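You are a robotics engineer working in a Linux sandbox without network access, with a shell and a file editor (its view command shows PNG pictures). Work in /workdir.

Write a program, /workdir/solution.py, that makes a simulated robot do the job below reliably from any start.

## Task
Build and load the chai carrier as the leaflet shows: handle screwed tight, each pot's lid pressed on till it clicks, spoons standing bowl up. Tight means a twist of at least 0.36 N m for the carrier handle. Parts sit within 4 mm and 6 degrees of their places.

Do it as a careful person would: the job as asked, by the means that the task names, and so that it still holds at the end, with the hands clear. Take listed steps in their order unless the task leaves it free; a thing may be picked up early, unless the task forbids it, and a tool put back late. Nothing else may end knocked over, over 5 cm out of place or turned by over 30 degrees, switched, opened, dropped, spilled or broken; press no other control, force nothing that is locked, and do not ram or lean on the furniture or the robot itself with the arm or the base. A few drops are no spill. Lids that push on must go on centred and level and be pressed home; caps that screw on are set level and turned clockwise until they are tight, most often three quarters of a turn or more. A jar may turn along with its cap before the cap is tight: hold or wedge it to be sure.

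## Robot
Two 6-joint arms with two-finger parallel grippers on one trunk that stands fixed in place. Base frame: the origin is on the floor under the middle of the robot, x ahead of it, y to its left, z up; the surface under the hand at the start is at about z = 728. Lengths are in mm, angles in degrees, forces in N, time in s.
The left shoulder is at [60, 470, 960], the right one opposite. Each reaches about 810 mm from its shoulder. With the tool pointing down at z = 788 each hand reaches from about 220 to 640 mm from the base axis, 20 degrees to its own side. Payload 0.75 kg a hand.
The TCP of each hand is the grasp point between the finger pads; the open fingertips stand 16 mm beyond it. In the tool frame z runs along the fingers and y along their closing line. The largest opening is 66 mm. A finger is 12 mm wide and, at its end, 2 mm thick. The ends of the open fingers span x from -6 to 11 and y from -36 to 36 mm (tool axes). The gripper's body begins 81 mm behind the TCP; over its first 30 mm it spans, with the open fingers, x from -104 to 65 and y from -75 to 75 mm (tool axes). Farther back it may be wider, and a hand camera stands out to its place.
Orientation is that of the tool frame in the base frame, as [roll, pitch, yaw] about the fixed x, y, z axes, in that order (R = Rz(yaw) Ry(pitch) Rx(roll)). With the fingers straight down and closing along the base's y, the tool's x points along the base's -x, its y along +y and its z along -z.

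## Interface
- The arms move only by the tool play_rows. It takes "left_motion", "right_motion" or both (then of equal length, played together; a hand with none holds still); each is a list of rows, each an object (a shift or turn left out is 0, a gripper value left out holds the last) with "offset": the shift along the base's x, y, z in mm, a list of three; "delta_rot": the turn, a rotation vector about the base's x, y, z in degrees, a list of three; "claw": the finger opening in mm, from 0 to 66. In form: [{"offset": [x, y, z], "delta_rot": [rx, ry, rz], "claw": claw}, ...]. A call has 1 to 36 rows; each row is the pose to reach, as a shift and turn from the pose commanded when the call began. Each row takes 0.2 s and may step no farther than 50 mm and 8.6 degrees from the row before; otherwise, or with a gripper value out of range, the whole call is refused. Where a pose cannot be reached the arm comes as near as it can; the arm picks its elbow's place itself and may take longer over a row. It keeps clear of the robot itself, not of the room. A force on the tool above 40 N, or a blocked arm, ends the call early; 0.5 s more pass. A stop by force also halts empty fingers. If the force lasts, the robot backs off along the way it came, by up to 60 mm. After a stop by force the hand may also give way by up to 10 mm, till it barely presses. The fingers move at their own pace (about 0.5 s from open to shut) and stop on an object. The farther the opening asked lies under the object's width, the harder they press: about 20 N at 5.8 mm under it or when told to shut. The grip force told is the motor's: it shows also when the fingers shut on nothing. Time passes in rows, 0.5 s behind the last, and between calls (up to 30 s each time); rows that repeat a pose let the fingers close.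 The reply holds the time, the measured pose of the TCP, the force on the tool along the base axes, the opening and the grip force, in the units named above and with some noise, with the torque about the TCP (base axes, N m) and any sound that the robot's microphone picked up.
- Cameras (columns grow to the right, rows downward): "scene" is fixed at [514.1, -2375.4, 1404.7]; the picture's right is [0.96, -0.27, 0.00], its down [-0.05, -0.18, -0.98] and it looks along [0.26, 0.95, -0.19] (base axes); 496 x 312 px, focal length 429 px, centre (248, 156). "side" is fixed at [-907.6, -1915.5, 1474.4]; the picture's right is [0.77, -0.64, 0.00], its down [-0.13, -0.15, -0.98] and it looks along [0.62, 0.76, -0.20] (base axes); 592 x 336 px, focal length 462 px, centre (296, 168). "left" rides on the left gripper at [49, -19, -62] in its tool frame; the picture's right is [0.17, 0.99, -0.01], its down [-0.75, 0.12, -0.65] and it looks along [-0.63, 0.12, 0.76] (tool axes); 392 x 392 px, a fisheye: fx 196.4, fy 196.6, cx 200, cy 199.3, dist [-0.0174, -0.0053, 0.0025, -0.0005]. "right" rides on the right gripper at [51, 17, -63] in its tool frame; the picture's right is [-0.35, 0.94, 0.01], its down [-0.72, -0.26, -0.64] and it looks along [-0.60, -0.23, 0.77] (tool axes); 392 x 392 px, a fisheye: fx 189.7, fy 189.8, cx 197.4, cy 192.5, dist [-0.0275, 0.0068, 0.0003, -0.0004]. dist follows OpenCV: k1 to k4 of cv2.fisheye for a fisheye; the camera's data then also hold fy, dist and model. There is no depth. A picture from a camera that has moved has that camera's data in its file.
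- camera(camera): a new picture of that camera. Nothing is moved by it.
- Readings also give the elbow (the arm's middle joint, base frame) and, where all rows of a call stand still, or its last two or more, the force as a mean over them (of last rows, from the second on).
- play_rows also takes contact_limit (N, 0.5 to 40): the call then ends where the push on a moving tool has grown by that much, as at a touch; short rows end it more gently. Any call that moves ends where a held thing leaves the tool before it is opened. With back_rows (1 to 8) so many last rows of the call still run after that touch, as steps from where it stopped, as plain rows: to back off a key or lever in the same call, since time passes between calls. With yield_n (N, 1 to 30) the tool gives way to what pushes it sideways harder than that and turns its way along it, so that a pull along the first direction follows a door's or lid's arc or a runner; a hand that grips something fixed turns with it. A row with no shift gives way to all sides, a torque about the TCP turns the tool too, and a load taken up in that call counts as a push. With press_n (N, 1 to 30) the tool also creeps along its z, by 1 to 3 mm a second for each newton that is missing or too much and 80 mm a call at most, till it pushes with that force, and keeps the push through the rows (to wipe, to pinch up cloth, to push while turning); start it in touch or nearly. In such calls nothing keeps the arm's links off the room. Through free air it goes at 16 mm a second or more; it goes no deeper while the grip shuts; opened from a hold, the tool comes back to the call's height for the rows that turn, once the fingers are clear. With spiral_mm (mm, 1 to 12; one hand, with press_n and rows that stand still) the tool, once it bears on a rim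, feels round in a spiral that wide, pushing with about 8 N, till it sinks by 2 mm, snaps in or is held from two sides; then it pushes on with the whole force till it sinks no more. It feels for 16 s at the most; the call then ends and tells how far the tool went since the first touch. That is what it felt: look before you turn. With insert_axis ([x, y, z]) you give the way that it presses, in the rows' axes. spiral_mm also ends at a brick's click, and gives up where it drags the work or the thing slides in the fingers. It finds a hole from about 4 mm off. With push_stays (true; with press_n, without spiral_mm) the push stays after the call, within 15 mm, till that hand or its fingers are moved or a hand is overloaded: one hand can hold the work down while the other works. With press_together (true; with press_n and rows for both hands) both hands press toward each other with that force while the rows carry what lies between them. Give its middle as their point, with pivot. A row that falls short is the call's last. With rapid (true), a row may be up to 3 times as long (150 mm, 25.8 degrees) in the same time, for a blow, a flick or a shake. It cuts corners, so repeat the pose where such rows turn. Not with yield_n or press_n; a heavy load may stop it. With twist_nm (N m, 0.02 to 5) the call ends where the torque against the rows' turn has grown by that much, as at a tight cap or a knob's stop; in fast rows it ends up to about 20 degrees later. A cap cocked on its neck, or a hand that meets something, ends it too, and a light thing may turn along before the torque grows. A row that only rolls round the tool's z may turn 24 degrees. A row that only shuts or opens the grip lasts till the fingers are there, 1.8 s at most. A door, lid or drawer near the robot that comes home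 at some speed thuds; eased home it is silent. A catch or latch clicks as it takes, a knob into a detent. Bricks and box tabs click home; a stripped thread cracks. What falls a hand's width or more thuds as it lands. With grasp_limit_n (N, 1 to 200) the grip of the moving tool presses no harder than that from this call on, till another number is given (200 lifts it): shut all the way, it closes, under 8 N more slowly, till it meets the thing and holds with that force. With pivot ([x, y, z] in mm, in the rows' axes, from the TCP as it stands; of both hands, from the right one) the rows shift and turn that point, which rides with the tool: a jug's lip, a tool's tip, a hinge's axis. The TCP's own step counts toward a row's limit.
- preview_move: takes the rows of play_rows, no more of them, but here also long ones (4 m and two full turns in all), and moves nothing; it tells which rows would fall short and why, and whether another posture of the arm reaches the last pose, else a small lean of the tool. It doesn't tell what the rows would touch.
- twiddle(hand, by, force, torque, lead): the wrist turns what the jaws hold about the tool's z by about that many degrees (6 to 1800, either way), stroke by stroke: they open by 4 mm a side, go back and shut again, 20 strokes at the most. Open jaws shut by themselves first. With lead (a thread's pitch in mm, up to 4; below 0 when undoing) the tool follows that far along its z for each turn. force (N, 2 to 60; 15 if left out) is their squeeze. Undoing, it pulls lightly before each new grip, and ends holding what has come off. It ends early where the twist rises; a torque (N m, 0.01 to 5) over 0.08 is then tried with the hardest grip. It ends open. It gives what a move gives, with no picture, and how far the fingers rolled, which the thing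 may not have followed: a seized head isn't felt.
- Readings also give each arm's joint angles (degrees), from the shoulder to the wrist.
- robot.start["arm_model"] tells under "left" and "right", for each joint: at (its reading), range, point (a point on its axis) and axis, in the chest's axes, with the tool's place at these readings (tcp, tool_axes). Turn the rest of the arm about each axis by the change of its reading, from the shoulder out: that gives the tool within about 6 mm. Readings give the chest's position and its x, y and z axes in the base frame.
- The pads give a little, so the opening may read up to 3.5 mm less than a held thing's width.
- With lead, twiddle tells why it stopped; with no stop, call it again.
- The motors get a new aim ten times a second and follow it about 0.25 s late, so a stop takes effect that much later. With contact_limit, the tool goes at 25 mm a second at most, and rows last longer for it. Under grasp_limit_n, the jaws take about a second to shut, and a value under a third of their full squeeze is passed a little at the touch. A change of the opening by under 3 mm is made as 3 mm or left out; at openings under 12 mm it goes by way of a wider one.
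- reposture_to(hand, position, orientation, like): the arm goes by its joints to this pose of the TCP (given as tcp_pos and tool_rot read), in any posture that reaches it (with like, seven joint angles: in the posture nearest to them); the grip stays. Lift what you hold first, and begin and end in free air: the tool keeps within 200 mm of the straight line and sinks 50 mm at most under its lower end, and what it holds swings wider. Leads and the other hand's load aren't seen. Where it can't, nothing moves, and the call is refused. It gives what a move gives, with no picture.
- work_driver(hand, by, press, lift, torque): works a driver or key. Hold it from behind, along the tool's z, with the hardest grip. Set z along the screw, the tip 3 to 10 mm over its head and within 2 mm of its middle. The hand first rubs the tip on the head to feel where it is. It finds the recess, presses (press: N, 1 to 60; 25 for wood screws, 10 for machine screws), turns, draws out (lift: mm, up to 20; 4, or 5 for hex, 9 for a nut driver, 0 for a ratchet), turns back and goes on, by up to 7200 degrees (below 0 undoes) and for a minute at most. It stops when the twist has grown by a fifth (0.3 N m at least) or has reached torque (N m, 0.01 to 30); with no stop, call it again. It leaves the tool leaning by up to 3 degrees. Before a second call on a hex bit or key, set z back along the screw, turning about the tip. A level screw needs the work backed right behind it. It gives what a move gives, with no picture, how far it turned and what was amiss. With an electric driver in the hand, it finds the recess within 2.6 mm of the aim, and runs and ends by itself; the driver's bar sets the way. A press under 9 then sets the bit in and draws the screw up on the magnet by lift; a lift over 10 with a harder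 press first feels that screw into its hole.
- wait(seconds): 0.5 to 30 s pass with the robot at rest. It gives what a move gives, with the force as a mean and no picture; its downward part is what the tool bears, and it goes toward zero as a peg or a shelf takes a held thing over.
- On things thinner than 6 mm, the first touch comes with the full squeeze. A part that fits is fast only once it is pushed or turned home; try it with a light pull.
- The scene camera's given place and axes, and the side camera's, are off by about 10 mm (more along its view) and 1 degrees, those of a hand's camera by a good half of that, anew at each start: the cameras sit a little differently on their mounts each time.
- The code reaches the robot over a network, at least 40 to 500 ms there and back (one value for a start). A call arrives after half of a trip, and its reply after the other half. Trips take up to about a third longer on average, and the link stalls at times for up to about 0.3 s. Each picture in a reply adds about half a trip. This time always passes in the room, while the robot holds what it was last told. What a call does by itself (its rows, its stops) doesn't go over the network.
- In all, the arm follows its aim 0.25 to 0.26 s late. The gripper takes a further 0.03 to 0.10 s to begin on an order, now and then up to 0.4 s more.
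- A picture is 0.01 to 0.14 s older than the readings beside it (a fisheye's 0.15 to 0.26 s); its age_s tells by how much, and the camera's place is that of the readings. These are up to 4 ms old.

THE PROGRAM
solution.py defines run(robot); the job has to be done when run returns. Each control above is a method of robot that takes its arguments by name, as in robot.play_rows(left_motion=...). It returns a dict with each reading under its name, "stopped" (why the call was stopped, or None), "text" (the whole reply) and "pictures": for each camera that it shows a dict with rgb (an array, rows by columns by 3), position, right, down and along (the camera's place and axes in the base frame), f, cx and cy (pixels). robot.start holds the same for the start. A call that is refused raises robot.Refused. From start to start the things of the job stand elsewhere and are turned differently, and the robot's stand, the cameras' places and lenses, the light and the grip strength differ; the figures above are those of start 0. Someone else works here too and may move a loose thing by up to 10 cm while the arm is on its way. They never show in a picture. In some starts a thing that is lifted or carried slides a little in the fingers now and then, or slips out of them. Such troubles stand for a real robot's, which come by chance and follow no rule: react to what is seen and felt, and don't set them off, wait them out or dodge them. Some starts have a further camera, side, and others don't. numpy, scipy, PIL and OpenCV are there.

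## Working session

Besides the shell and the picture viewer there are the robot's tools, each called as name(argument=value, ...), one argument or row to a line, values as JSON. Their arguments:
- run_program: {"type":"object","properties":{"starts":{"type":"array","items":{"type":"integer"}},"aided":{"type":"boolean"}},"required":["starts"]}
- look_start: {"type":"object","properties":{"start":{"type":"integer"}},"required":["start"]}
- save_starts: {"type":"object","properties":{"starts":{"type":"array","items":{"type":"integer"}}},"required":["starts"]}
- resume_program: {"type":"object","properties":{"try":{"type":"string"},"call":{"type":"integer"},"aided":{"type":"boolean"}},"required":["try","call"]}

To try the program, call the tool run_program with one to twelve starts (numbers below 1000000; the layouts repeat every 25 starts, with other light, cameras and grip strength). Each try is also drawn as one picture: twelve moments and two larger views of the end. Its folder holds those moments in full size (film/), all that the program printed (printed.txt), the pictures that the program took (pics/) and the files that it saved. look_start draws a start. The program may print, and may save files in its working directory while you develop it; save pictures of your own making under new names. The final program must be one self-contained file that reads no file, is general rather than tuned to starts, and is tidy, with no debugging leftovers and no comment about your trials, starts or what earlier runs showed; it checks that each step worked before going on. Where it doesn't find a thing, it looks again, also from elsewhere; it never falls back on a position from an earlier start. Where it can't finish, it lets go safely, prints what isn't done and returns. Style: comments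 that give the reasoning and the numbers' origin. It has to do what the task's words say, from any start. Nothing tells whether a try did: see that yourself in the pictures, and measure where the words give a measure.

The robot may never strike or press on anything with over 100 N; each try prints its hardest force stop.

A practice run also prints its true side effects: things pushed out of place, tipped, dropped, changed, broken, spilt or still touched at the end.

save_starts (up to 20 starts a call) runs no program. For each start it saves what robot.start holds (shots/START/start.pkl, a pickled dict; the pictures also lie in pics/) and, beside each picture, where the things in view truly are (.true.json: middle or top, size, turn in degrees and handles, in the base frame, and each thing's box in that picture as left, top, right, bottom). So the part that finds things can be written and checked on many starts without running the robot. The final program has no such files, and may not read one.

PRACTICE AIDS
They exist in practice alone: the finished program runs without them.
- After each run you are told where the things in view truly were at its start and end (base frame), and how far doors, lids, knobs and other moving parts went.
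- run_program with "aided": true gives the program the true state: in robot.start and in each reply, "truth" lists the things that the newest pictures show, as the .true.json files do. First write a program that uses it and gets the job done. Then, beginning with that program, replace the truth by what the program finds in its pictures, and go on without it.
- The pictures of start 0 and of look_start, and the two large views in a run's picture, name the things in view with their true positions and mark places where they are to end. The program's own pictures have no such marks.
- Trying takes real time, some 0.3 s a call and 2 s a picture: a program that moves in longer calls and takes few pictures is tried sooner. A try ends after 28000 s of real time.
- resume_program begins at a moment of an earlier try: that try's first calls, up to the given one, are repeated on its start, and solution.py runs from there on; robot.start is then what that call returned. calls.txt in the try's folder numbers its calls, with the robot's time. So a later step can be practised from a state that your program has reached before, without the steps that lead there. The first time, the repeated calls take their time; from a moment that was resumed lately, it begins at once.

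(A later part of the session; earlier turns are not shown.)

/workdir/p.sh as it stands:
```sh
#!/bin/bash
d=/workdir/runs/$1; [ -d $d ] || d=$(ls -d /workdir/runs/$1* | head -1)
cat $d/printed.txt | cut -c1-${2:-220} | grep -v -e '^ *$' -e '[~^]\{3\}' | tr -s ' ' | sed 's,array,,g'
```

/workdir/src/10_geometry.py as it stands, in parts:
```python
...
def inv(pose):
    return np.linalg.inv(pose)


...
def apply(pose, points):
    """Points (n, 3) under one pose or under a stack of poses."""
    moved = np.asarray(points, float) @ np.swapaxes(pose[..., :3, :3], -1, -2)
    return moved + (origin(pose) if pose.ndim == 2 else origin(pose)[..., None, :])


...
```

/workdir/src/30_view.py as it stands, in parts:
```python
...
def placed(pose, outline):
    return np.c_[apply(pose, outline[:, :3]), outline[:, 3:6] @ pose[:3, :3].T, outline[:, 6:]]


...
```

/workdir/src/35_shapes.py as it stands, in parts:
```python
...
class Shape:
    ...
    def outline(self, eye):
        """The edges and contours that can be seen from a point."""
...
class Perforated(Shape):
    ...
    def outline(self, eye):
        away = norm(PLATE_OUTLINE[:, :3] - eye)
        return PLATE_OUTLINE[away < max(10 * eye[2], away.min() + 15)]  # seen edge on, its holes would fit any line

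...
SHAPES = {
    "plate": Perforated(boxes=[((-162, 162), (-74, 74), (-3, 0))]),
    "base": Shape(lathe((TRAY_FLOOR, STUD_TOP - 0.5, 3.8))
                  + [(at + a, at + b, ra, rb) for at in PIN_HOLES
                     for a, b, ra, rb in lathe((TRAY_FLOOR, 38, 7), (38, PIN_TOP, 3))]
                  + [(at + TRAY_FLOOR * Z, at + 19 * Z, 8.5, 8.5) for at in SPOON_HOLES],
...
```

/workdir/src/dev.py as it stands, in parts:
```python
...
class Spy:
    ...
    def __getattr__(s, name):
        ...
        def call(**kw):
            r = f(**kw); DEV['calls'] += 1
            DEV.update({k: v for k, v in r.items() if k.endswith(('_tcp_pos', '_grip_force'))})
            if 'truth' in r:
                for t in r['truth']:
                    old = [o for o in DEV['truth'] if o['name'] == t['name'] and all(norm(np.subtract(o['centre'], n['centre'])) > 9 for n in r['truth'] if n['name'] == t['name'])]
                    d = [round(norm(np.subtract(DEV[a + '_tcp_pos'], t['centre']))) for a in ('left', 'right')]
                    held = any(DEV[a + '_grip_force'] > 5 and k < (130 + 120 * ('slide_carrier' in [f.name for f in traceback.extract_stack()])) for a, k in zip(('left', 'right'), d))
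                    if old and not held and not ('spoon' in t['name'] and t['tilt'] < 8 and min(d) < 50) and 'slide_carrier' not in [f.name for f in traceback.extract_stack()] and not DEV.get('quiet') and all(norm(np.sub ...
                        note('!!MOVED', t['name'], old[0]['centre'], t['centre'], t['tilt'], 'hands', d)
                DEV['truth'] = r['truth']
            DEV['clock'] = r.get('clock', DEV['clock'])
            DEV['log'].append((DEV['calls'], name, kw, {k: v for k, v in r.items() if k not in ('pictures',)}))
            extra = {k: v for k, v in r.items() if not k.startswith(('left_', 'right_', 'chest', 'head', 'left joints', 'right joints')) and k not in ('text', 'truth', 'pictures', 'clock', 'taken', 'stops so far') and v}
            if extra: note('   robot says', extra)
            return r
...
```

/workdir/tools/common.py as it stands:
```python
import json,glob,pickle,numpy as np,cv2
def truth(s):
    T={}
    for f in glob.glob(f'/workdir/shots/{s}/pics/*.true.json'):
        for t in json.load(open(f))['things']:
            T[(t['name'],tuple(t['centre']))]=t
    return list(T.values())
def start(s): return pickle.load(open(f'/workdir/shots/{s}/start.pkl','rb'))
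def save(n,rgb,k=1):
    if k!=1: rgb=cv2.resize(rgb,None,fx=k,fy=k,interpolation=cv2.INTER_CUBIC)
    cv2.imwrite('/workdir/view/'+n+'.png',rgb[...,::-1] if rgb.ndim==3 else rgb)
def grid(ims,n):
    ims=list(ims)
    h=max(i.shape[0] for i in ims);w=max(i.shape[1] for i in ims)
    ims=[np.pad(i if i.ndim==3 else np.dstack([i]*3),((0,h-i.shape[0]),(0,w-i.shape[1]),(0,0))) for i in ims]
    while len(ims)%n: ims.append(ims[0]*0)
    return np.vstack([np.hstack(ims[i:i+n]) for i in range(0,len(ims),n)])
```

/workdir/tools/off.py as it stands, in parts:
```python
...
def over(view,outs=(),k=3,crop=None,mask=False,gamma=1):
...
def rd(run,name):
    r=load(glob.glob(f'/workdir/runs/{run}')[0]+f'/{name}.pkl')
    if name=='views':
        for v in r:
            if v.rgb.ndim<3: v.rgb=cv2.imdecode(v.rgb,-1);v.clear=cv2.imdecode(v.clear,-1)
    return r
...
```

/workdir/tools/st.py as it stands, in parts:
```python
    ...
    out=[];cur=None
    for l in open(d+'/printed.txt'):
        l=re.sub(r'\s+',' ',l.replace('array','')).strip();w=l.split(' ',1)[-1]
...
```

run_program(
  starts=[0,12,13,26,28,38,40,41],
  aided=true,
)

```text
start 0: the program ran to its end; ended at 352 s after 165 calls; force stops 0; side effects: none; picture: runs/041_start0/film.png
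truly, at the start (base frame, mm): carrier base middle [554.0, 19.0, 756.0], turned -101.0 degrees; spacer sleeve middle [410.0, -347.0, 745.0], turned -123.0 degrees; ring plate middle [339.0, 1.0, 746.0], turned 92.0 degrees; cutting glass middle [497.0, -400.0, 771.0], turned -138.0 degrees; cutting glass middle [292.0, 387.0, 771.0], turned -138.0 degrees; cutting glass middle [403.0, 269.0, 771.0], turned 19.0 degrees; cutting glass middle [507.0, 334.0, 771.0], turned -68.0 degrees; cutting glass middle [764.0, 327.0, 771.0], turned -46.0 degrees; cutting glass middle [758.0, -216.0, 771.0], turned 13.0 degrees; white sugar pot middle [330.0, 253.0, 763.0], turned 76.0 degrees; green fennel pot middle [559.0, 260.0, 763.0], turned -41.0 degrees; stirring spoon middle [315.0, -263.0, 794.0], turned 116.0 degrees; stirring spoon middle [301.0, -306.0, 794.0], turned 159.0 degrees; carrier handle middle [530.0, -258.0, 740.0], turned 180.0 degrees; white pot lid middle [653.0, -245.0, 742.0], turned -159.0 degrees; green pot lid middle [425.0, -264.0, 742.0], turned -17.0 degrees
truly, at the end (base frame, mm): carrier base middle [559.0, 27.0, 756.0], turned -102.0 degrees; spacer sleeve middle [559.0, 27.0, 750.0], turned 37.0 degrees; ring plate middle [559.0, 27.0, 769.0], turned 78.0 degrees; cutting glass middle [497.0, -400.0, 771.0], turned -138.0 degrees; cutting glass middle [292.0, 387.0, 771.0], turned -138.0 degrees; cutting glass middle [403.0, 269.0, 771.0], turned 19.0 degrees; cutting glass middle [507.0, 334.0, 771.0], turned -68.0 degrees; cutting glass middle [764.0, 327.0, 771.0], turned -46.0 degrees; cutting glass middle [758.0, -216.0, 771.0], turned 13.0 degrees; white sugar pot middle [330.0, 253.0, 763.0], turned 76.0 degrees; green fennel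 pot middle [559.0, 260.0, 763.0], turned -41.0 degrees; stirring spoon middle [315.0, -263.0, 794.0], turned 116.0 degrees; stirring spoon middle [301.0, -306.0, 794.0], turned 159.0 degrees; carrier handle middle [530.0, -258.0, 740.0], turned 180.0 degrees; white pot lid middle [653.0, -245.0, 742.0], turned -159.0 degrees; green pot lid middle [425.0, -264.0, 742.0], turned -17.0 degrees

start 12: the program ran to its end; ended at 379 s after 174 calls; force stops 0; side effects: none; picture: runs/041_start12/film.png
truly, at the start (base frame, mm): carrier base middle [555.0, 8.0, 749.0], turned -80.0 degrees; spacer sleeve middle [431.0, -396.0, 738.0], turned -127.0 degrees; ring plate middle [360.0, -7.0, 738.0], turned 99.0 degrees; cutting glass middle [330.0, 217.0, 763.0], turned 150.0 degrees; cutting glass middle [357.0, 328.0, 763.0], turned 14.0 degrees; cutting glass middle [434.0, 242.0, 763.0], turned -159.0 degrees; cutting glass middle [250.0, 322.0, 763.0], turned -171.0 degrees; cutting glass middle [472.0, 321.0, 763.0], turned 152.0 degrees; cutting glass middle [557.0, 275.0, 763.0], turned -164.0 degrees; white sugar pot middle [362.0, -448.0, 756.0], turned 66.0 degrees; green fennel pot middle [443.0, -285.0, 756.0], turned -156.0 degrees; stirring spoon middle [359.0, -290.0, 787.0], turned -71.0 degrees; stirring spoon middle [373.0, -332.0, 787.0], turned -87.0 degrees; carrier handle middle [545.0, -282.0, 732.0], turned 121.0 degrees; white pot lid middle [624.0, -202.0, 734.0], turned 176.0 degrees; green pot lid middle [584.0, -362.0, 734.0], turned -99.0 degrees
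truly, at the end (base frame, mm): carrier base middle [554.0, 10.0, 749.0], turned -79.0 degrees; spacer sleeve middle [554.0, 10.0, 743.0], turned -68.0 degrees; ring plate middle [555.0, 10.0, 761.0], turned 100.0 degrees; cutting glass middle [330.0, 217.0, 763.0], turned 150.0 degrees; cutting glass middle [357.0, 328.0, 763.0], turned 14.0 degrees; cutting glass middle [434.0, 242.0, 763.0], turned -159.0 degrees; cutting glass middle [250.0, 322.0, 763.0], turned -171.0 degrees; cutting glass middle [557.0, 275.0, 763.0], turned -164.0 degrees; white sugar pot middle [362.0, -448.0, 756.0], turned 66.0 degrees; green fennel pot middle [443.0, -285.0, 756.0], turned -156.0 degrees; stirring spoon middle [359.0, -290.0, 787.0], turned -71.0 degrees; stirring spoon middle [373.0, -332.0, 787.0], turned -87.0 degrees; carrier handle middle [545.0, -282.0, 732.0], turned 121.0 degrees; white pot lid middle [624.0, -202.0, 734.0], turned 176.0 degrees; green pot lid middle [584.0, -362.0, 734.0], turned -99.0 degrees; plate rest middle [355.0, -11.0, 729.0], turned -72.0 degrees

start 13: the program ran to its end; ended at 308 s after 167 calls; force stops 0; side effects: none; picture: runs/041_start13/film.png
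truly, at the start (base frame, mm): carrier base middle [610.0, 28.0, 760.0], turned -88.0 degrees; spacer sleeve middle [528.0, -338.0, 749.0], turned -170.0 degrees; ring plate middle [410.0, 35.0, 749.0], turned 93.0 degrees; cutting glass middle [460.0, -244.0, 775.0], turned -84.0 degrees; cutting glass middle [375.0, 360.0, 775.0], turned -111.0 degrees; cutting glass middle [583.0, 251.0, 775.0], turned -74.0 degrees; cutting glass middle [479.0, 357.0, 775.0], turned -91.0 degrees; cutting glass middle [754.0, 384.0, 775.0], turned 18.0 degrees; cutting glass middle [386.0, 262.0, 775.0], turned -13.0 degrees; white sugar pot middle [534.0, -208.0, 767.0], turned -169.0 degrees; green fennel pot middle [489.0, 267.0, 767.0], turned 142.0 degrees; stirring spoon middle [387.0, -258.0, 798.0], turned -109.0 degrees; stirring spoon middle [384.0, -300.0, 798.0], turned 18.0 degrees; carrier handle middle [325.0, -259.0, 746.0], turned 159.0 degrees; white pot lid middle [610.0, -331.0, 745.0], turned -111.0 degrees; green pot lid middle [694.0, -189.0, 745.0], turned -38.0 degrees
truly, at the end (base frame, mm): carrier base middle [608.0, 30.0, 760.0], turned -88.0 degrees; spacer sleeve middle [608.0, 29.0, 754.0], turned -61.0 degrees; ring plate middle [607.0, 29.0, 772.0], turned 92.0 degrees; cutting glass middle [460.0, -244.0, 775.0], turned -84.0 degrees; cutting glass middle [375.0, 360.0, 775.0], turned -111.0 degrees; cutting glass middle [583.0, 251.0, 775.0], turned -74.0 degrees; cutting glass middle [479.0, 357.0, 775.0], turned -91.0 degrees; cutting glass middle [754.0, 384.0, 775.0], turned 18.0 degrees; cutting glass middle [386.0, 262.0, 775.0], turned -13.0 degrees; white sugar pot middle [534.0, -208.0, 767.0], turned -169.0 degrees; green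 fennel pot middle [489.0, 267.0, 767.0], turned 142.0 degrees; stirring spoon middle [387.0, -258.0, 798.0], turned -109.0 degrees; stirring spoon middle [384.0, -300.0, 798.0], turned 18.0 degrees; carrier handle middle [325.0, -259.0, 746.0], turned 159.0 degrees; white pot lid middle [610.0, -331.0, 745.0], turned -111.0 degrees; green pot lid middle [694.0, -189.0, 745.0], turned -38.0 degrees

start 26: the program ran to its end; ended at 266 s after 145 calls; force stops 0; side effects: none; picture: runs/041_start26/film.png
truly, at the start (base frame, mm): carrier base middle [566.0, -40.0, 748.0], turned -84.0 degrees; spacer sleeve middle [516.0, -291.0, 737.0], turned -34.0 degrees; ring plate middle [379.0, -43.0, 738.0], turned 92.0 degrees; cutting glass middle [344.0, 206.0, 763.0], turned -131.0 degrees; cutting glass middle [715.0, -369.0, 763.0], turned -26.0 degrees; cutting glass middle [532.0, 194.0, 763.0], turned 2.0 degrees; cutting glass middle [480.0, 296.0, 763.0], turned -136.0 degrees; cutting glass middle [419.0, -254.0, 763.0], turned -137.0 degrees; cutting glass middle [610.0, 317.0, 763.0], turned 9.0 degrees; white sugar pot middle [645.0, 257.0, 755.0], turned -180.0 degrees; green fennel pot middle [300.0, 313.0, 755.0], turned -36.0 degrees; stirring spoon middle [345.0, -321.0, 786.0], turned -37.0 degrees; stirring spoon middle [352.0, -362.0, 786.0], turned -47.0 degrees; carrier handle middle [347.0, -403.0, 732.0], turned 73.0 degrees; white pot lid middle [477.0, -378.0, 734.0], turned -88.0 degrees; green pot lid middle [654.0, -319.0, 734.0], turned 172.0 degrees
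truly, at the end (base frame, mm): carrier base middle [564.0, -40.0, 748.0], turned -84.0 degrees; ring plate middle [565.0, -40.0, 761.0], turned 96.0 degrees; cutting glass middle [344.0, 206.0, 763.0], turned -131.0 degrees; cutting glass middle [715.0, -369.0, 763.0], turned -26.0 degrees; cutting glass middle [532.0, 194.0, 763.0], turned 2.0 degrees; cutting glass middle [480.0, 296.0, 763.0], turned -136.0 degrees; cutting glass middle [419.0, -254.0, 763.0], turned -137.0 degrees; cutting glass middle [610.0, 317.0, 763.0], turned 9.0 degrees; white sugar pot middle [645.0, 257.0, 755.0], turned -180.0 degrees; green fennel pot middle [300.0, 313.0, 755.0], turned -36.0 degrees; stirring spoon middle [345.0, -321.0, 786.0], turned -37.0 degrees; stirring spoon middle [352.0, -362.0, 786.0], turned -47.0 degrees; carrier handle middle [347.0, -403.0, 732.0], turned 73.0 degrees; white pot lid middle [477.0, -378.0, 734.0], turned -88.0 degrees; green pot lid middle [654.0, -319.0, 734.0], turned 172.0 degrees; plate rest middle [379.0, -38.0, 728.0], turned -89.0 degrees

start 28: the program ran to its end; ended at 607 s after 325 calls; force stops 0; side effects: none; picture: runs/041_start28/film.png
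truly, at the start (base frame, mm): carrier base middle [551.0, -39.0, 746.0], turned -95.0 degrees; spacer sleeve middle [361.0, -313.0, 735.0], turned 31.0 degrees; ring plate middle [369.0, -71.0, 735.0], turned 88.0 degrees; cutting glass middle [531.0, -358.0, 760.0], turned 163.0 degrees; cutting glass middle [348.0, 263.0, 760.0], turned 156.0 degrees; cutting glass middle [487.0, 210.0, 760.0], turned 127.0 degrees; cutting glass middle [324.0, 168.0, 760.0], turned 10.0 degrees; cutting glass middle [692.0, 259.0, 760.0], turned 107.0 degrees; cutting glass middle [568.0, 282.0, 760.0], turned 102.0 degrees; white sugar pot middle [418.0, 280.0, 753.0], turned 6.0 degrees; green fennel pot middle [422.0, -299.0, 753.0], turned 153.0 degrees; stirring spoon middle [295.0, -339.0, 784.0], turned 24.0 degrees; stirring spoon middle [311.0, -382.0, 784.0], turned -60.0 degrees; carrier handle middle [274.0, -310.0, 794.0], turned -129.0 degrees; white pot lid middle [643.0, -397.0, 731.0], turned -79.0 degrees; green pot lid middle [408.0, -413.0, 731.0], turned -75.0 degrees
truly, at the end (base frame, mm): carrier base middle [622.0, -44.0, 746.0], turned -95.0 degrees; spacer sleeve middle [622.0, -44.0, 740.0], turned -95.0 degrees; ring plate middle [448.0, -17.0, 735.0], turned -98.0 degrees; cutting glass middle [531.0, -358.0, 760.0], turned 163.0 degrees; cutting glass middle [348.0, 263.0, 760.0], turned 156.0 degrees; cutting glass middle [487.0, 210.0, 760.0], turned 127.0 degrees; cutting glass middle [324.0, 168.0, 760.0], turned 10.0 degrees; cutting glass middle [692.0, 259.0, 760.0], turned 107.0 degrees; cutting glass middle [568.0, 282.0, 760.0], turned 102.0 degrees; white sugar pot middle [418.0, 280.0, 753.0], turned 6.0 degrees; green fennel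 pot middle [421.0, -290.0, 753.0], turned 144.0 degrees; stirring spoon middle [295.0, -339.0, 784.0], turned 24.0 degrees; stirring spoon middle [311.0, -382.0, 784.0], turned -60.0 degrees; carrier handle middle [274.0, -310.0, 794.0], turned -129.0 degrees; white pot lid middle [643.0, -397.0, 731.0], turned -79.0 degrees; green pot lid middle [408.0, -413.0, 731.0], turned -75.0 degrees

start 38: the program ran to its end; ended at 290 s after 144 calls; force stops 0; side effects: none; picture: runs/041_start38/film.png
truly, at the start (base frame, mm): carrier base middle [613.0, -72.0, 757.0], turned -88.0 degrees; spacer sleeve middle [532.0, -438.0, 746.0], turned -170.0 degrees; ring plate middle [414.0, -65.0, 746.0], turned 93.0 degrees; cutting glass middle [464.0, -344.0, 771.0], turned -84.0 degrees; cutting glass middle [379.0, 260.0, 771.0], turned -111.0 degrees; cutting glass middle [587.0, 151.0, 771.0], turned -74.0 degrees; cutting glass middle [483.0, 257.0, 771.0], turned -91.0 degrees; cutting glass middle [758.0, 284.0, 771.0], turned 18.0 degrees; cutting glass middle [389.0, 162.0, 771.0], turned -13.0 degrees; white sugar pot middle [537.0, -308.0, 764.0], turned -169.0 degrees; green fennel pot middle [493.0, 167.0, 764.0], turned 142.0 degrees; stirring spoon middle [390.0, -358.0, 795.0], turned -109.0 degrees; stirring spoon middle [388.0, -400.0, 795.0], turned 18.0 degrees; carrier handle middle [328.0, -359.0, 742.0], turned 159.0 degrees; white pot lid middle [613.0, -431.0, 742.0], turned -111.0 degrees; green pot lid middle [698.0, -289.0, 742.0], turned -38.0 degrees
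truly, at the end (base frame, mm): carrier base middle [612.0, -72.0, 757.0], turned -88.0 degrees; spacer sleeve middle [612.0, -71.0, 751.0], turned 163.0 degrees; ring plate middle [612.0, -71.0, 769.0], turned 92.0 degrees; cutting glass middle [464.0, -344.0, 771.0], turned -84.0 degrees; cutting glass middle [379.0, 260.0, 771.0], turned -111.0 degrees; cutting glass middle [587.0, 151.0, 771.0], turned -74.0 degrees; cutting glass middle [483.0, 257.0, 771.0], turned -91.0 degrees; cutting glass middle [758.0, 284.0, 771.0], turned 18.0 degrees; cutting glass middle [389.0, 162.0, 771.0], turned -13.0 degrees; white sugar pot middle [537.0, -308.0, 764.0], turned -169.0 degrees; green fennel pot middle [493.0, 167.0, 764.0], turned 142.0 degrees; stirring spoon middle [390.0, -358.0, 795.0], turned -109.0 degrees; stirring spoon middle [388.0, -400.0, 795.0], turned 18.0 degrees; carrier handle middle [328.0, -359.0, 742.0], turned 159.0 degrees; white pot lid middle [613.0, -431.0, 742.0], turned -111.0 degrees; green pot lid middle [698.0, -289.0, 742.0], turned -38.0 degrees

start 40: the program ran to its end; ended at 249 s after 146 calls; force stops 0; side effects: none; picture: runs/041_start40/film.png
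truly, at the start (base frame, mm): carrier base middle [566.0, -26.0, 756.0], turned -81.0 degrees; spacer sleeve middle [318.0, -329.0, 745.0], turned -174.0 degrees; ring plate middle [393.0, -46.0, 745.0], turned -81.0 degrees; cutting glass middle [550.0, -244.0, 770.0], turned -111.0 degrees; cutting glass middle [341.0, 325.0, 770.0], turned 64.0 degrees; cutting glass middle [456.0, 175.0, 770.0], turned -10.0 degrees; cutting glass middle [467.0, 296.0, 770.0], turned 129.0 degrees; cutting glass middle [526.0, 239.0, 770.0], turned -13.0 degrees; cutting glass middle [650.0, -239.0, 770.0], turned 42.0 degrees; white sugar pot middle [335.0, 175.0, 763.0], turned 19.0 degrees; green fennel pot middle [664.0, 340.0, 763.0], turned -117.0 degrees; stirring spoon middle [398.0, -319.0, 794.0], turned -108.0 degrees; stirring spoon middle [409.0, -362.0, 794.0], turned -97.0 degrees; carrier handle middle [481.0, -391.0, 740.0], turned 134.0 degrees; white pot lid middle [642.0, -351.0, 741.0], turned -150.0 degrees; green pot lid middle [739.0, -298.0, 741.0], turned 26.0 degrees
truly, at the end (base frame, mm): carrier base middle [569.0, -25.0, 756.0], turned -81.0 degrees; spacer sleeve middle [569.0, -25.0, 750.0], turned -85.0 degrees; ring plate middle [568.0, -25.0, 768.0], turned -81.0 degrees; cutting glass middle [550.0, -244.0, 770.0], turned -111.0 degrees; cutting glass middle [341.0, 325.0, 770.0], turned 64.0 degrees; cutting glass middle [456.0, 175.0, 770.0], turned -10.0 degrees; cutting glass middle [467.0, 296.0, 770.0], turned 129.0 degrees; cutting glass middle [526.0, 239.0, 770.0], turned -13.0 degrees; cutting glass middle [650.0, -239.0, 770.0], turned 42.0 degrees; white sugar pot middle [335.0, 175.0, 763.0], turned 19.0 degrees; green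 fennel pot middle [664.0, 340.0, 763.0], turned -117.0 degrees; carrier handle middle [481.0, -391.0, 740.0], turned 134.0 degrees; white pot lid middle [642.0, -351.0, 741.0], turned -150.0 degrees; green pot lid middle [739.0, -298.0, 741.0], turned 26.0 degrees; plate rest middle [390.0, -42.0, 736.0], turned -79.0 degrees; spoon block middle [396.0, -311.0, 746.0], turned -77.0 degrees

start 41: the program ran to its end; ended at 285 s after 154 calls; force stops 0; side effects: none; picture: runs/041_start41/film.png
truly, at the start (base frame, mm): carrier base middle [544.0, 133.0, 759.0], turned -86.0 degrees; spacer sleeve middle [568.0, -253.0, 748.0], turned 34.0 degrees; ring plate middle [330.0, 95.0, 749.0], turned 94.0 degrees; cutting glass middle [504.0, -177.0, 774.0], turned -75.0 degrees; cutting glass middle [388.0, 333.0, 774.0], turned 11.0 degrees; cutting glass middle [383.0, 441.0, 774.0], turned 88.0 degrees; cutting glass middle [274.0, 360.0, 774.0], turned -62.0 degrees; cutting glass middle [624.0, 402.0, 774.0], turned -37.0 degrees; cutting glass middle [589.0, -105.0, 774.0], turned 14.0 degrees; white sugar pot middle [505.0, 340.0, 766.0], turned -94.0 degrees; green fennel pot middle [494.0, 448.0, 766.0], turned 167.0 degrees; stirring spoon middle [354.0, -178.0, 797.0], turned -77.0 degrees; stirring spoon middle [367.0, -220.0, 797.0], turned -14.0 degrees; carrier handle middle [386.0, -283.0, 743.0], turned -67.0 degrees; white pot lid middle [429.0, -152.0, 745.0], turned -137.0 degrees; green pot lid middle [674.0, -218.0, 745.0], turned 66.0 degrees
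truly, at the end (base frame, mm): carrier base middle [545.0, 132.0, 759.0], turned -86.0 degrees; spacer sleeve middle [546.0, 132.0, 753.0], turned 94.0 degrees; ring plate middle [546.0, 132.0, 772.0], turned 94.0 degrees; cutting glass middle [504.0, -177.0, 774.0], turned -75.0 degrees; cutting glass middle [388.0, 333.0, 774.0], turned 11.0 degrees; cutting glass middle [383.0, 441.0, 774.0], turned 88.0 degrees; cutting glass middle [274.0, 360.0, 774.0], turned -62.0 degrees; cutting glass middle [624.0, 402.0, 774.0], turned -37.0 degrees; cutting glass middle [589.0, -105.0, 774.0], turned 14.0 degrees; white sugar pot middle [505.0, 340.0, 766.0], turned -94.0 degrees; green fennel pot middle [494.0, 448.0, 766.0], turned 167.0 degrees; stirring spoon middle [354.0, -178.0, 797.0], turned -77.0 degrees; stirring spoon middle [367.0, -220.0, 797.0], turned -14.0 degrees; carrier handle middle [386.0, -283.0, 743.0], turned -67.0 degrees; white pot lid middle [429.0, -152.0, 745.0], turned -137.0 degrees; green pot lid middle [674.0, -218.0, 745.0], turned 66.0 degrees
```

```bash
cd /workdir && ./p.sh 041_start28 | sed -n '/CHECKPOINT 0/,$p' | cut -c1-170 | head -80; for s in 0 12 13 26 38 40 41; do echo == $s; ./p.sh 041_start$s | grep -E "SINK|INSPECT plate|Trouble|PLAN plate" | cut -c1-150; done
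```

```text
[84/38] CHECKPOINT 0 clock 155.3
[84/38] PLAN sleeve right True 2.85 20.99 20.96 [ 3.2 1.2 27.9] [547.6 -37.7 721.3]
[88/39] seen sleeve 1.88 [-0.4 -0.5 -0. 0. 0. 0. ]
[91/39] at [-0.4 1. -0.3 -0.1 -0.3 0.1]
[92/39] width 20.4 [-0.3 1.5 -0.3 -0.1 -0.3 0. ]
[94/40] hold sleeve 0.96 51 [-0.4 -0.2 0.3 0. -0. 0. ] 20.4
[97/41] hold sleeve 0.94 51 [-0.4 -0.1 0.6 0. -0. 0. ] 20.4
[97/41] carrier 0.74 176 [ 0.1 -0.7 -0.4 0.4 -0.2 -0. ]
[100/41] over [-0.2 -0. 4.4]
[101/41] enter 1.0 [ 1.5 3.5 -1. ] [6.3 3. 4.2]
[102/41] enter 1.8 [ -3.6 -2. -15. ] [15.7 12.5 -7. ]
[105/41] down True [1.1 1.1 0.3] [(([0., 0.]), 5.0, 2)]
[108/42] carrier 0.73 216 [ 0.1 0.6 -2.1 -0. -0.4 0.1]
[108/42] INSPECT sleeve 2.0 2.0 0.71 [-0.2 0.5 1.8] 0.07 [(([1. , 0.1]), 5.0, 0)]
[108/42] CHECKPOINT 1 clock 222.6
[115/44] carrier 0.9 491 [-1. -0.2 0.1 -0.5 -0.1 -0.1]
[115/44] PLAN plate right True 2.18 18.0 18.0 [ 0. 44.2 3.4] [547.4 -37.8 756.3]
[119/45] seen plate 1.96 [ 0.4 -0.1 0.1 -0. -0. 0. ]
[123/45] at [ 0.6 0.8 -1. 0. -0.3 -0.1]
[124/45] width 47.2 [ 0.5 1. -0.9 0. -0.3 -0.1]
[126/46] hold plate 0.97 129 [ 0.6 -0.1 -0.1 -0.1 -3.3 -0.1] 47.2
[129/47] hold plate 0.97 135 [ 0.5 0. -0.2 -0. -3.8 -0. ] 47.2
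[129/47] carrier 1.0 13 [-0. -0.6 -0. -0. -0. 0. ]
[131/48] hold plate 0.92 133 [-0.2 0. 0.2 0.1 0.7 0. ] 47.2
[131/48] carrier 1.0 9 [-1.5 2.4 0. 0. 0. -0.5]
Trouble with the ring plate on the base: the carrier is not where it was.
[131/48] TROUBLE at fit_plate>hover
While clearing the right hand: the plate cannot be placed as it is held.
While clearing the right hand: the plate cannot be placed as it is held.
[138/48] !!MOVED plate rest [370.0, -71.0, 726.0] [373.0, -62.0, 726.0] 0 hands [549, 50]
[143/49] carrier 0.91 267 [-1.3 1.1 -2.4 -0.4 0.3 0.1]
[149/52] looked again []
[154/54] carrier 0.89 360 [ 1.4 -0.4 0.2 -0.2 0.1 -0.1]
[154/54] PLAN plate right True 2.71 21.79 20.0 [-0. 39.7 5. ] [548.5 -35.6 756. ]
[157/55] seen plate 1.98 [ 0.2 -0.5 0.1 0.2 0.2 0. ]
[162/55] at [ 1.3 -3. 4. 0.3 0.1 -0.2]
[163/55] width 45.6 [ 1.7 -3.1 4. 0.4 0.1 -0.1]
[165/56] hold plate 0.86 142 [-1.9 -0.3 -1.1 0.1 14.3 0.1] 45.4
[168/57] hold plate 0.89 28 [-0.8 0.1 -1.4 0.1 12.6 -0.4] 45.4
[168/57] carrier 0.23 185 [ 8.5 -12. -1.3 -0.1 0.6 2.1]
[170/58] hold plate 0.93 29 [ 0. -0.2 -0.1 -0.2 -0.1 -0.1] 45.4
[170/58] carrier 0.21 158 [-2.4 -1.9 0.2 -0.1 -0.1 -1.2]
Trouble with the ring plate on the base: the carrier is not where it was.
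[170/58] TROUBLE at fit_plate>hover
[172/59] hold plate 0.78 67 [ 1.2 -0.1 -1.5 0.2 -4.1 0.2] 45.4
[174/59] put [1.9 2.3 1.2]
[177/60] seen plate 0.88 [ 4.6 -0.9 -1.1 0.4 3.2 -1.1]
While clearing the right hand: the plate is not where it should be.
[183/61] carrier 0.36 248 [ -1.4 -15.4 -2.2 -0. -0.1 1.7]
[228/83] looked again []
Trouble with the ring plate on the base: no hand can get at the plate.
[228/83] TROUBLE at fit_plate>get_ready
[233/84] carrier 0.91 272 [-1. 0.1 -1. -0. 0. 0.2]
[276/105] looked again []
Trouble with the ring plate on the base: no hand can get at the plate.
[276/105] TROUBLE at fit_plate>get_ready
[281/106] carrier 0.88 273 [ 0.4 -0.1 -1.5 -0. 0.1 -0.1]
[322/126] looked again []
Trouble with the ring plate on the base: no hand can get at the plate.
[322/126] TROUBLE at fit_plate>get_ready
Not done: the ring plate on the base; the carrier within reach; the handle screwed on tight; glass 1 in its hole; glass 2 in its hole; glass 3 in its hole; glass 4 in its
real 503 MB 395 cpu 55
== 0
[138/46] PLAN plate left True 2.2 16.0 16.0 [ -0. -39.3 5. ] [556.6 35.5 764.3]
[159/51] SINK 18.0 [0.3 2. 8.6] [-2. -1.5 7.6 -3.6 0.2 0.3] [(([-0.2, 1. ]), 34.0, 7)]
[161/52] SINK 10.0 [0.4 0.9 3.1] [-1.5 0.2 2.4 -3.4 0.3 0.1] [(([0., 0.]), 35.0, 3)]
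[165/53] INSPECT plate 1.61 [-1.2 -0. 1.3 -0.2 -0. 0.2] [(([0., 0.]), 39.0, 0)]
== 12
[135/48] PLAN plate right True 3.9 22.0 22.0 [ -0. -39.9 5. ] [550.6 11.8 761.4]
[156/53] SINK 18.0 [ 1.6 1. 15.8] [-0.7 2.1 17.2 -3.8 1.1 0.1] [(([-0.2, 4.1]), 55.0, 0)]
[159/54] SINK 18.0 [ 1.3 1.1 14.8] [-1.2 2.3 18.5 2.1 0.3 0.2] [(([-1.2, 4.3]), 53.0, 2)]
[162/55] SINK 18.0 [ 1.5 0.3 15.3] [-0.1 2.4 18.4 0.8 0.3 -0.1] [(([-0.2, 4.1]), 55.0, 1)]
[165/56] SINK 18.0 [-1.2 1.3 12.6] [-1.1 -1.2 18.5 5.6 0.4 -0.5] [(([-0.8, 1.2]), 48.0, 6)]
[168/57] SINK 18.0 [-0.8 -1.1 8.6] [ 1.1 -0.1 -2.8 -11.1 -0.2 -0.3] [(([ 1. , -0.2]), 27.0, 11)]
[170/58] SINK 10.0 [-0.4 -0.1 4.1] [ 0.1 0.3 -8.9 -12.9 -0.2 -0.2] [(([0.2, 1. ]), 31.0, 7)]
[174/59] INSPECT plate 1.62 [ 0.3 -0.4 0.9 -0.2 0.1 -0.1] [(([0.2, 1. ]), 39.0, 0)]
== 13
[135/48] PLAN plate left True 2.97 32.0 32.0 [ -0. -45.3 2.3] [608.8 35.9 771.7]
[158/54] SINK 18.0 [ 0.3 -0.5 10.7] [ 0.5 0.1 11. -0.6 0.2 0.4] [(([1., 1.]), 47.0, 1)]
[160/55] SINK 10.0 [ 1.4 -0.9 7.3] [ 1.2 1. 9.3 2.3 -0.5 0.1] [(([1., 1.]), 44.0, 3)]
[163/56] SINK 10.0 [0.1 0.7 2.4] [-0.8 -0.3 2.6 -0.8 0.6 0.4] [(([0., 0.]), 37.0, 1)]
[167/57] INSPECT plate 1.74 [ 0.1 -1.9 1.2 -0.6 -0.5 0. ] [(([ 1., -1.]), 39.0, 0)]
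== 26
[116/44] PLAN plate right True 1.86 20.0 20.0 [ -0. -44.4 3.3] [563.8 -43.4 761.7]
[139/50] SINK 18.0 [-0.1 -0.6 7.7] [ 0.6 -0.6 7.5 -1.3 -0.5 -0.1] [(([-0., 0.]), 43.0, 1)]
[141/51] SINK 10.0 [ 0. -0.5 0.8] [ 1.1 -0.3 1.2 -1.1 -0. -0.5] [(([0.1, 1. ]), 38.0, 1)]
[145/52] INSPECT plate 1.94 [ 0.9 -0.7 0.8 -0.2 0.1 -0.2] [(([0.1, 1. ]), 39.0, 0)]
== 38
[117/44] PLAN plate right True 2.12 30.0 30.0 [ -0. -45.2 2.4] [614.8 -65. 767.6]
[138/50] SINK 18.0 [-1.4 -0.4 8.3] [ 0.6 -1.6 8. -1. -0.2 -0.2] [(([0., 0.]), 43.0, 1)]
[140/51] SINK 10.0 [-1.5 0.3 2.4] [-0.2 -1.4 2. -1. -0.2 0. ] [(([0., 0.]), 37.0, 1)]
[144/52] INSPECT plate 1.94 [-0.5 -0.7 1.4 -0.3 0.2 -0. ] [(([-1., 0.]), 39.0, 0)]
== 40
[117/44] PLAN plate right True 2.0 24.0 24.0 [ -0. -44.7 3. ] [569.9 -29.2 766.9]
[140/50] SINK 18.0 [ 0.4 -1.1 10.1] [ 1.2 -0.1 9.9 -1.1 0.2 -0.2] [(([ 1. , -0.2]), 46.0, 1)]
[142/51] SINK 10.0 [-0.2 0.4 1.5] [-0.6 -0.3 1.5 -1.3 -0. -0. ] [(([-0., 0.]), 38.0, 1)]
[146/52] INSPECT plate 1.97 [-0.4 -0.6 1.2 -0.3 -0. 0.2] [(([-0.2, -1. ]), 39.0, 0)]
== 41
[129/48] PLAN plate left True 1.23 0.0 0.0 [ -0. -37.5 4.5] [551.2 135.8 771.3]
[148/52] SINK 18.0 [-1.5 1. 9.2] [-1.1 -1.7 9.1 -1. 0.7 0.1] [(([-1. , 0.1]), 42.0, 1)]
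[150/53] SINK 10.0 [-1.1 0.8 2.7] [-1. -1.5 3.5 -0.3 0.5 0.1] [(([-1. , 0.1]), 38.0, 0)]
[154/54] INSPECT plate 1.85 [-0.1 -1.2 2.5 0.1 0.1 0.4] [(([0.1, 1. ]), 39.0, 0)]
```

View /workdir/runs/041_start28/film.png

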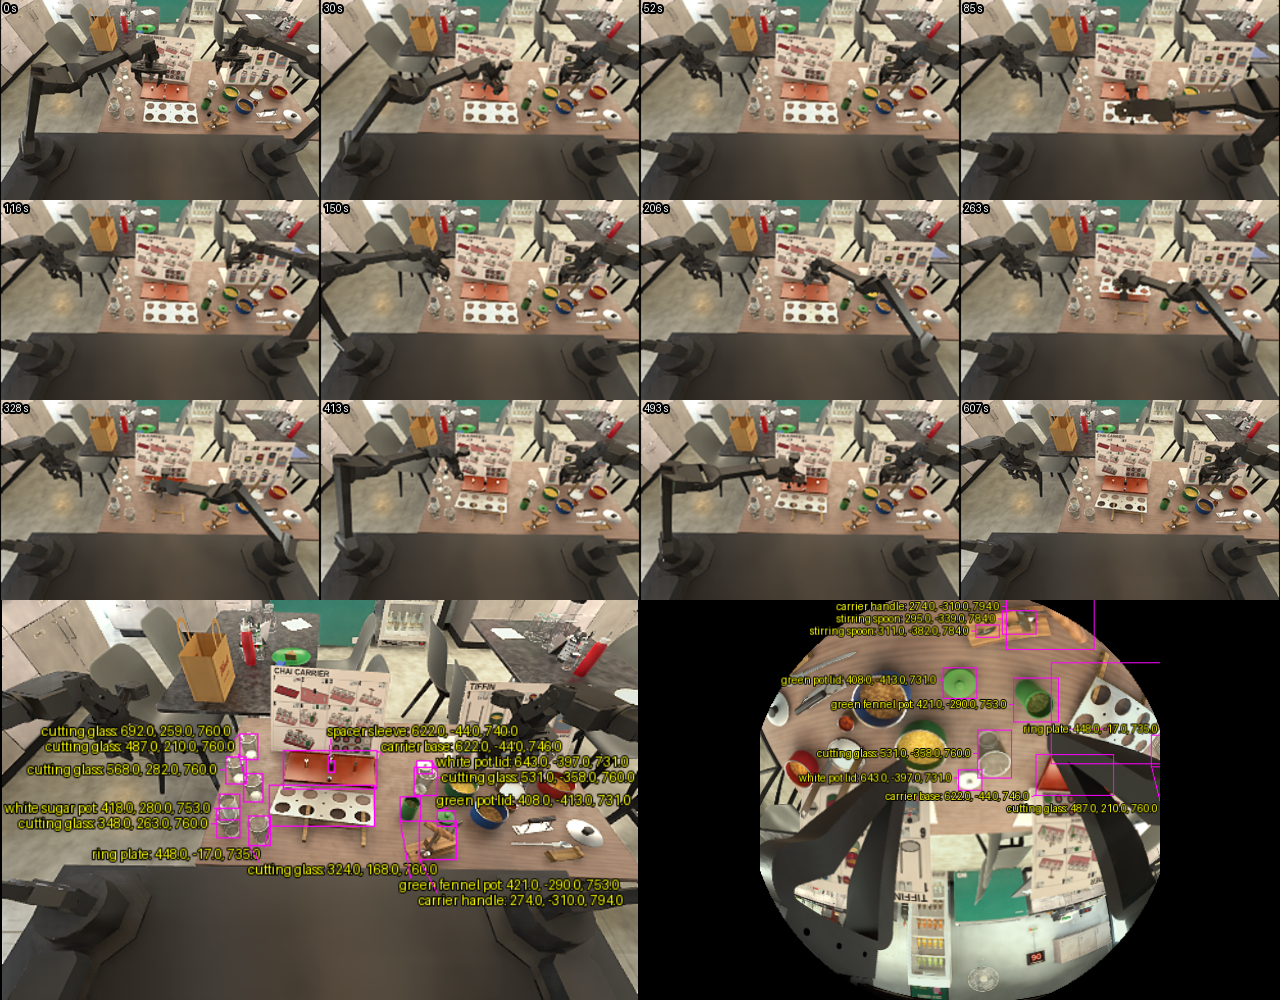

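```bash
cd /workdir && ./p.sh 041_start12 | sed -n '/CHECKPOINT 1/,$p' | cut -c1-140 | head -22; cat > tools/x.py <<'E'
from off import *
ims=[]
for s,idx in ((12,(50,52,55,57)),(28,(46,47,55,56))):
    run=f'041_start{s}';V=rd(run,'views');R={r[3][0]:r[3] for r in rd(run,'rec') if r[0]=='hold'}
    for i in idx:
        P=R[i][2];v=V[i]
        ims.append(cv2.resize(over(v,[placed(P,SHAPES['plate'].outline(apply(inv(P),v.eye)))],k=2),(480,480),interpolation=cv2.INTER_AREA))
save('a',grid(ims,4))
E
cd tools && python3 x.py
```

```text
[127/46] CHECKPOINT 1 clock 292.9
[135/48] carrier 0.92 547 [-0.7 0.8 0.4 -0.4 0.1 0.2]
[135/48] PLAN plate right True 3.9 22.0 22.0 [ -0. -39.9 5. ] [550.6 11.8 761.4]
[139/49] seen plate 1.95 [ 0. 0.2 0.6 0. 0. -0. ]
[141/49] at [-0.6 -0.1 -0.1 -0.1 -0.1 0. ]
[142/49] width 47.3 [-1.3 0.6 0.1 -0.2 -0. 0. ]
[144/50] hold plate 0.79 201 [-2.2 0.2 0.1 0.1 13.8 0.2] 47.3
[146/51] hold plate 0.67 47 [-1. -0.1 -1.2 -0.1 9.8 -0.4] 47.3
[146/51] carrier 0.88 198 [ 0.1 -0.1 1.1 -0.2 0. -0. ]
[149/52] hold plate 0.85 13 [-0.2 -0.2 0.8 -0.8 3.2 1.1] 47.3
[149/52] carrier 0.76 247 [ 0. -0. 1.4 -0.2 0.1 -0. ]
[156/53] hold plate 0.61 7 [-0.9 0. -0.7 0. 0.1 -0.1] 47.3
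[156/53] SINK 18.0 [ 1.6 1. 15.8] [-0.7 2.1 17.2 -3.8 1.1 0.1] [(([-0.2, 4.1]), 55.0, 0)]
[159/54] hold plate 0.81 97 [ 1.2 0.2 1.4 0.8 -5.8 -0.6] 47.3
[159/54] SINK 18.0 [ 1.3 1.1 14.8] [-1.2 2.3 18.5 2.1 0.3 0.2] [(([-1.2, 4.3]), 53.0, 2)]
[162/55] hold plate 0.91 68 [-0.2 -0. -0. 0. 1.4 0. ] 47.3
[162/55] SINK 18.0 [ 1.5 0.3 15.3] [-0.1 2.4 18.4 0.8 0.3 -0.1] [(([-0.2, 4.1]), 55.0, 1)]
[165/56] hold plate 0.9 185 [ 1. -0. -0.1 0. -5.4 0. ] 47.3
[165/56] SINK 18.0 [-1.2 1.3 12.6] [-1.1 -1.2 18.5 5.6 0.4 -0.5] [(([-0.8, 1.2]), 48.0, 6)]
[168/57] hold plate 1.0 10 [ 2.1 0. 5.8 0.1 16.5 -0.1] 47.3
[168/57] SINK 18.0 [-0.8 -1.1 8.6] [ 1.1 -0.1 -2.8 -11.1 -0.2 -0.3] [(([ 1. , -0.2]), 27.0, 11)]
[170/58] hold plate 1.0 9 [-0. 0. 0.4 0.2 1.9 -0.2] 47.3
```

View /workdir/view/a.png

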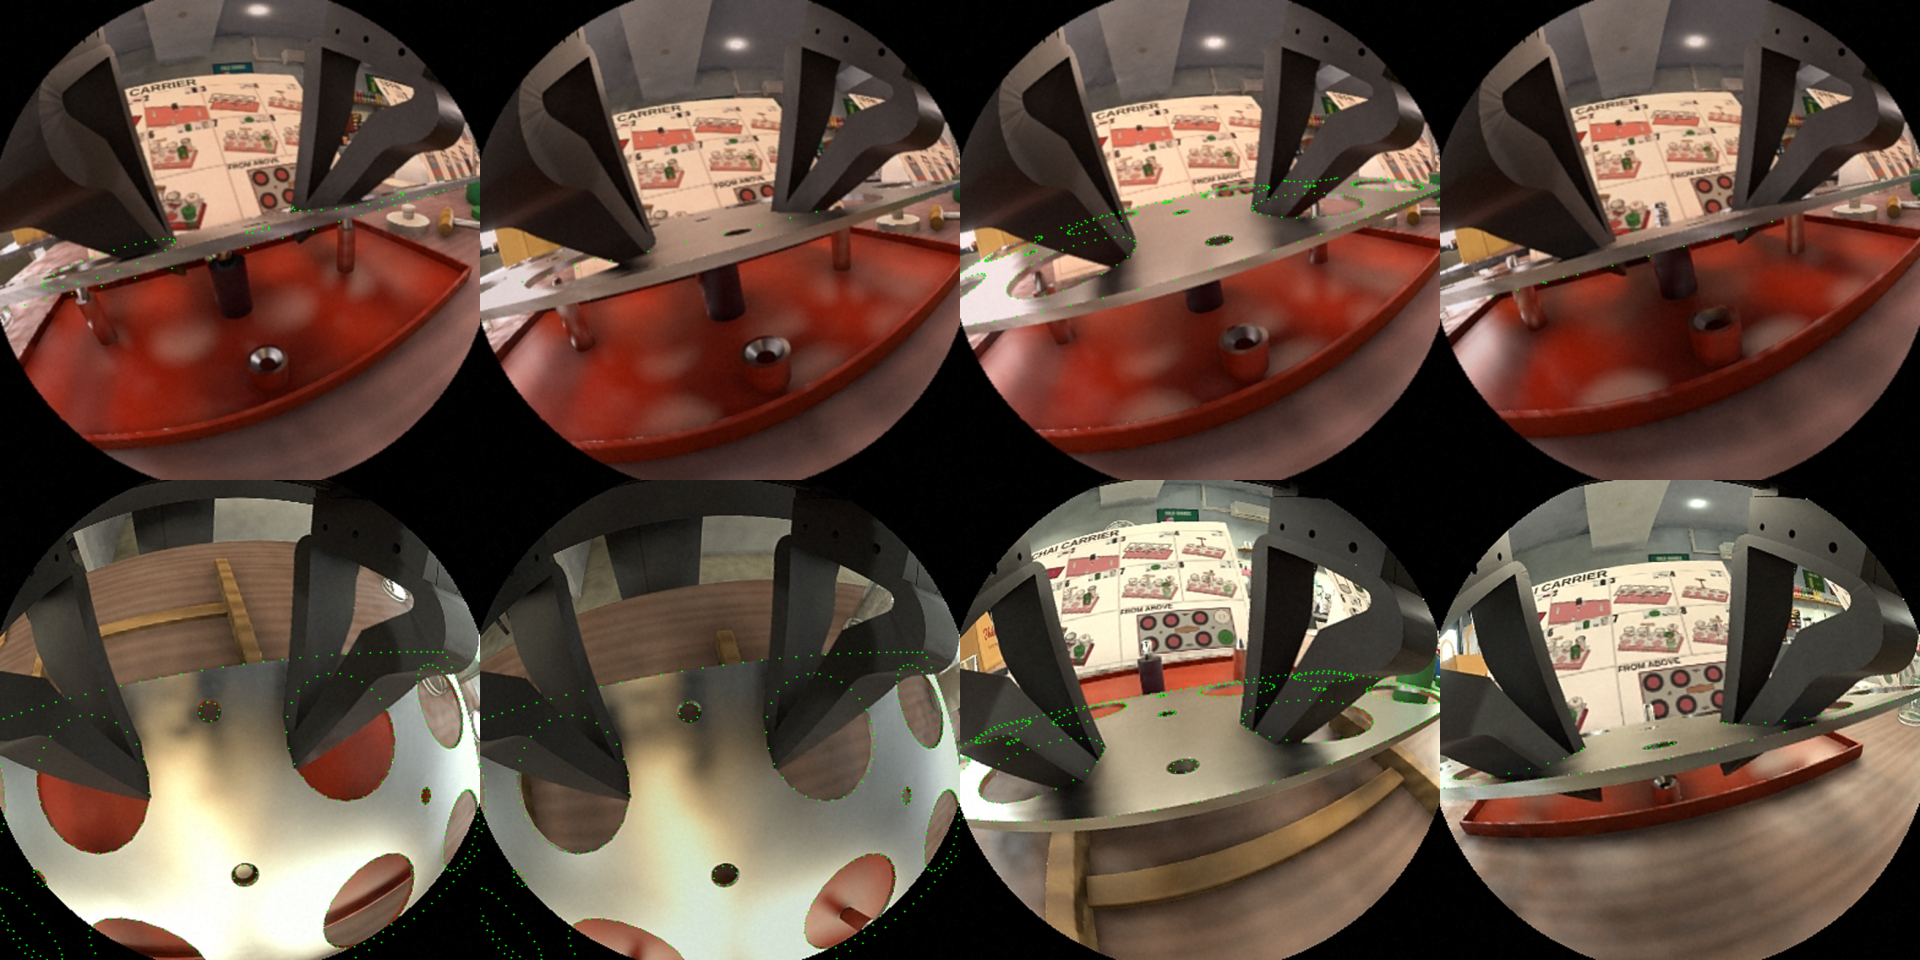

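```bash
cd /workdir && cat > tools/x.py <<'E'
from off import *
import re,os
for d in sorted(glob.glob('/workdir/runs/03[4-9]_*')+glob.glob('/workdir/runs/04*')):
    L=[re.sub(' +',' ',l) for l in open(d+'/printed.txt')];log=None
    for i,l in enumerate(L):
        if 'PLAN plate' in l and any('hold plate' in x for x in L[i+1:i+6]):
            log=log or {n:r for n,_,_,r in rd(os.path.basename(d),'log')}
            w=[x for x in L[i:i+6] if '] width' in x][0];n=int(w[1:].split('/')[0]);sd=l.split()[3]
            H=[]
            for x in L[i+1:i+12]:
                if 'over' in x or 'SINK' in x or 'PEEP' in x: break
                if 'hold plate' in x: H.append(x.split('[')[2].split()[4])
            print(d[-11:],sd[0],log[n][sd+'_grip_force'],l.split()[6],'['+l.split('[')[2],w.split('width')[1].strip()[:24],H)
E
cd tools; python3 x.py; sed -n 1,24p ../src/60_plan.py
```

```text
/037_start0 l 19.6 7.0 [-89. -38.2 4.8]  25.3 [-0.6 -1.9 -0.4 0.2 ['8.', '0.7']
/037_start2 l 33.2 0.0 [-47.5 0. 4.5]  27.0 [-0.3 0.5 -0.6 -0.1 ['0.1', '-0.']
/037_start2 l 33.6 7.07 [53.2 -0. 4.2]  27.0 [ 1. 0.6 0.9 -0. 0. ['-1.9', '-0.4']
/037_start2 l 33.2 0.14 [ -0. -37.5 4.5]  47.0 [-0.4 0.8 -0.9 0.2  ['0.2', '0.1']
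/037_start3 l 33.7 14.0 [ -0. -39. 4.9]  47.0 [-1.4 -0.5 -1.1 -0. ['0.', '0.2']
/038_start0 l 19.9 14.0 [ -0. -39. 4.9]  47.2 [-0.8 -2.1 0.1 0.3  ['9.7', '12.4']
/038_start3 l 32.8 14.0 [ -0. -39. 4.9]  47.0 [-2.6 -2.1 -1.4 0.6 ['0.', '0.1']
# --------------------------------------------------------------------------------------
# Choosing how to hold a thing, so that one grip serves both to take and to place it.
# --------------------------------------------------------------------------------------
class Grips:
    """Tool poses in a thing's axes, each with its cost, the width between the pads, and
    the opening to come with."""

    def __init__(self, *families):
        rows = []
        for point, azimuths, tilts, short, width, opening, cost, *rolled in families:
            azimuth, tilt, roll = combos(azimuths, tilts, (0, 180))
            # The pads' middle line lies 2.5 mm off the TCP.
            poses = aimed(point, azimuth, tilt, roll + sum(rolled)) @ shift([-2.5, 0, -short])
            rows.append((poses, cost + (tilt / 50)**2, 0 * tilt + width, 0 * tilt + opening))
        self.poses, self.costs, self.widths, self.openings = map(np.concatenate, zip(*rows))


TILTS = np.arange(0, 71, 7)
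GRIPS = {  # where the fingers aim, azimuths, tilts, how far short the TCP stays, width, opening, cost
    # A glass at the limit of the reach is taken with the very tips.
    "glass": Grips((72 * Z, [0], TILTS, 0, 54, 66, 0), (76 * Z, [0], TILTS[7:], 12, 54, 66, 1.5),
                   *[(79 * Z, [0], (56, 60, 64, 68), short, 52, 66, short / 5) for short in (19, 23, 27)]),
    "pot": Grips((60 * Z, [0], TILTS, 2, 49.5, 66, 0)),
    "lid": Grips((24.5 * Z, [0], TILTS, 6.5, 16, 34, 0)),Traceback (most recent call last):
  File "/workdir/tools/x.py", line 7, in <module>
    log=log or {n:r for n,_,_,r in rd(os.path.basename(d),'log')}
                                   ~~^^^^^^^^^^^^^^^^^^^^^^^^^^^
  File "/workdir/tools/off.py", line 21, in rd
    r=load(glob.glob(f'/workdir/runs/{run}')[0]+f'/{name}.pkl')
  File "/workdir/src/dev.py", line 49, in load
    return U(open(name, 'rb')).load()
             ~~~~^^^^^^^^^^^^
FileNotFoundError: [Errno 2] No such file or directory: '/workdir/runs/038_start4/log.pkl'
```

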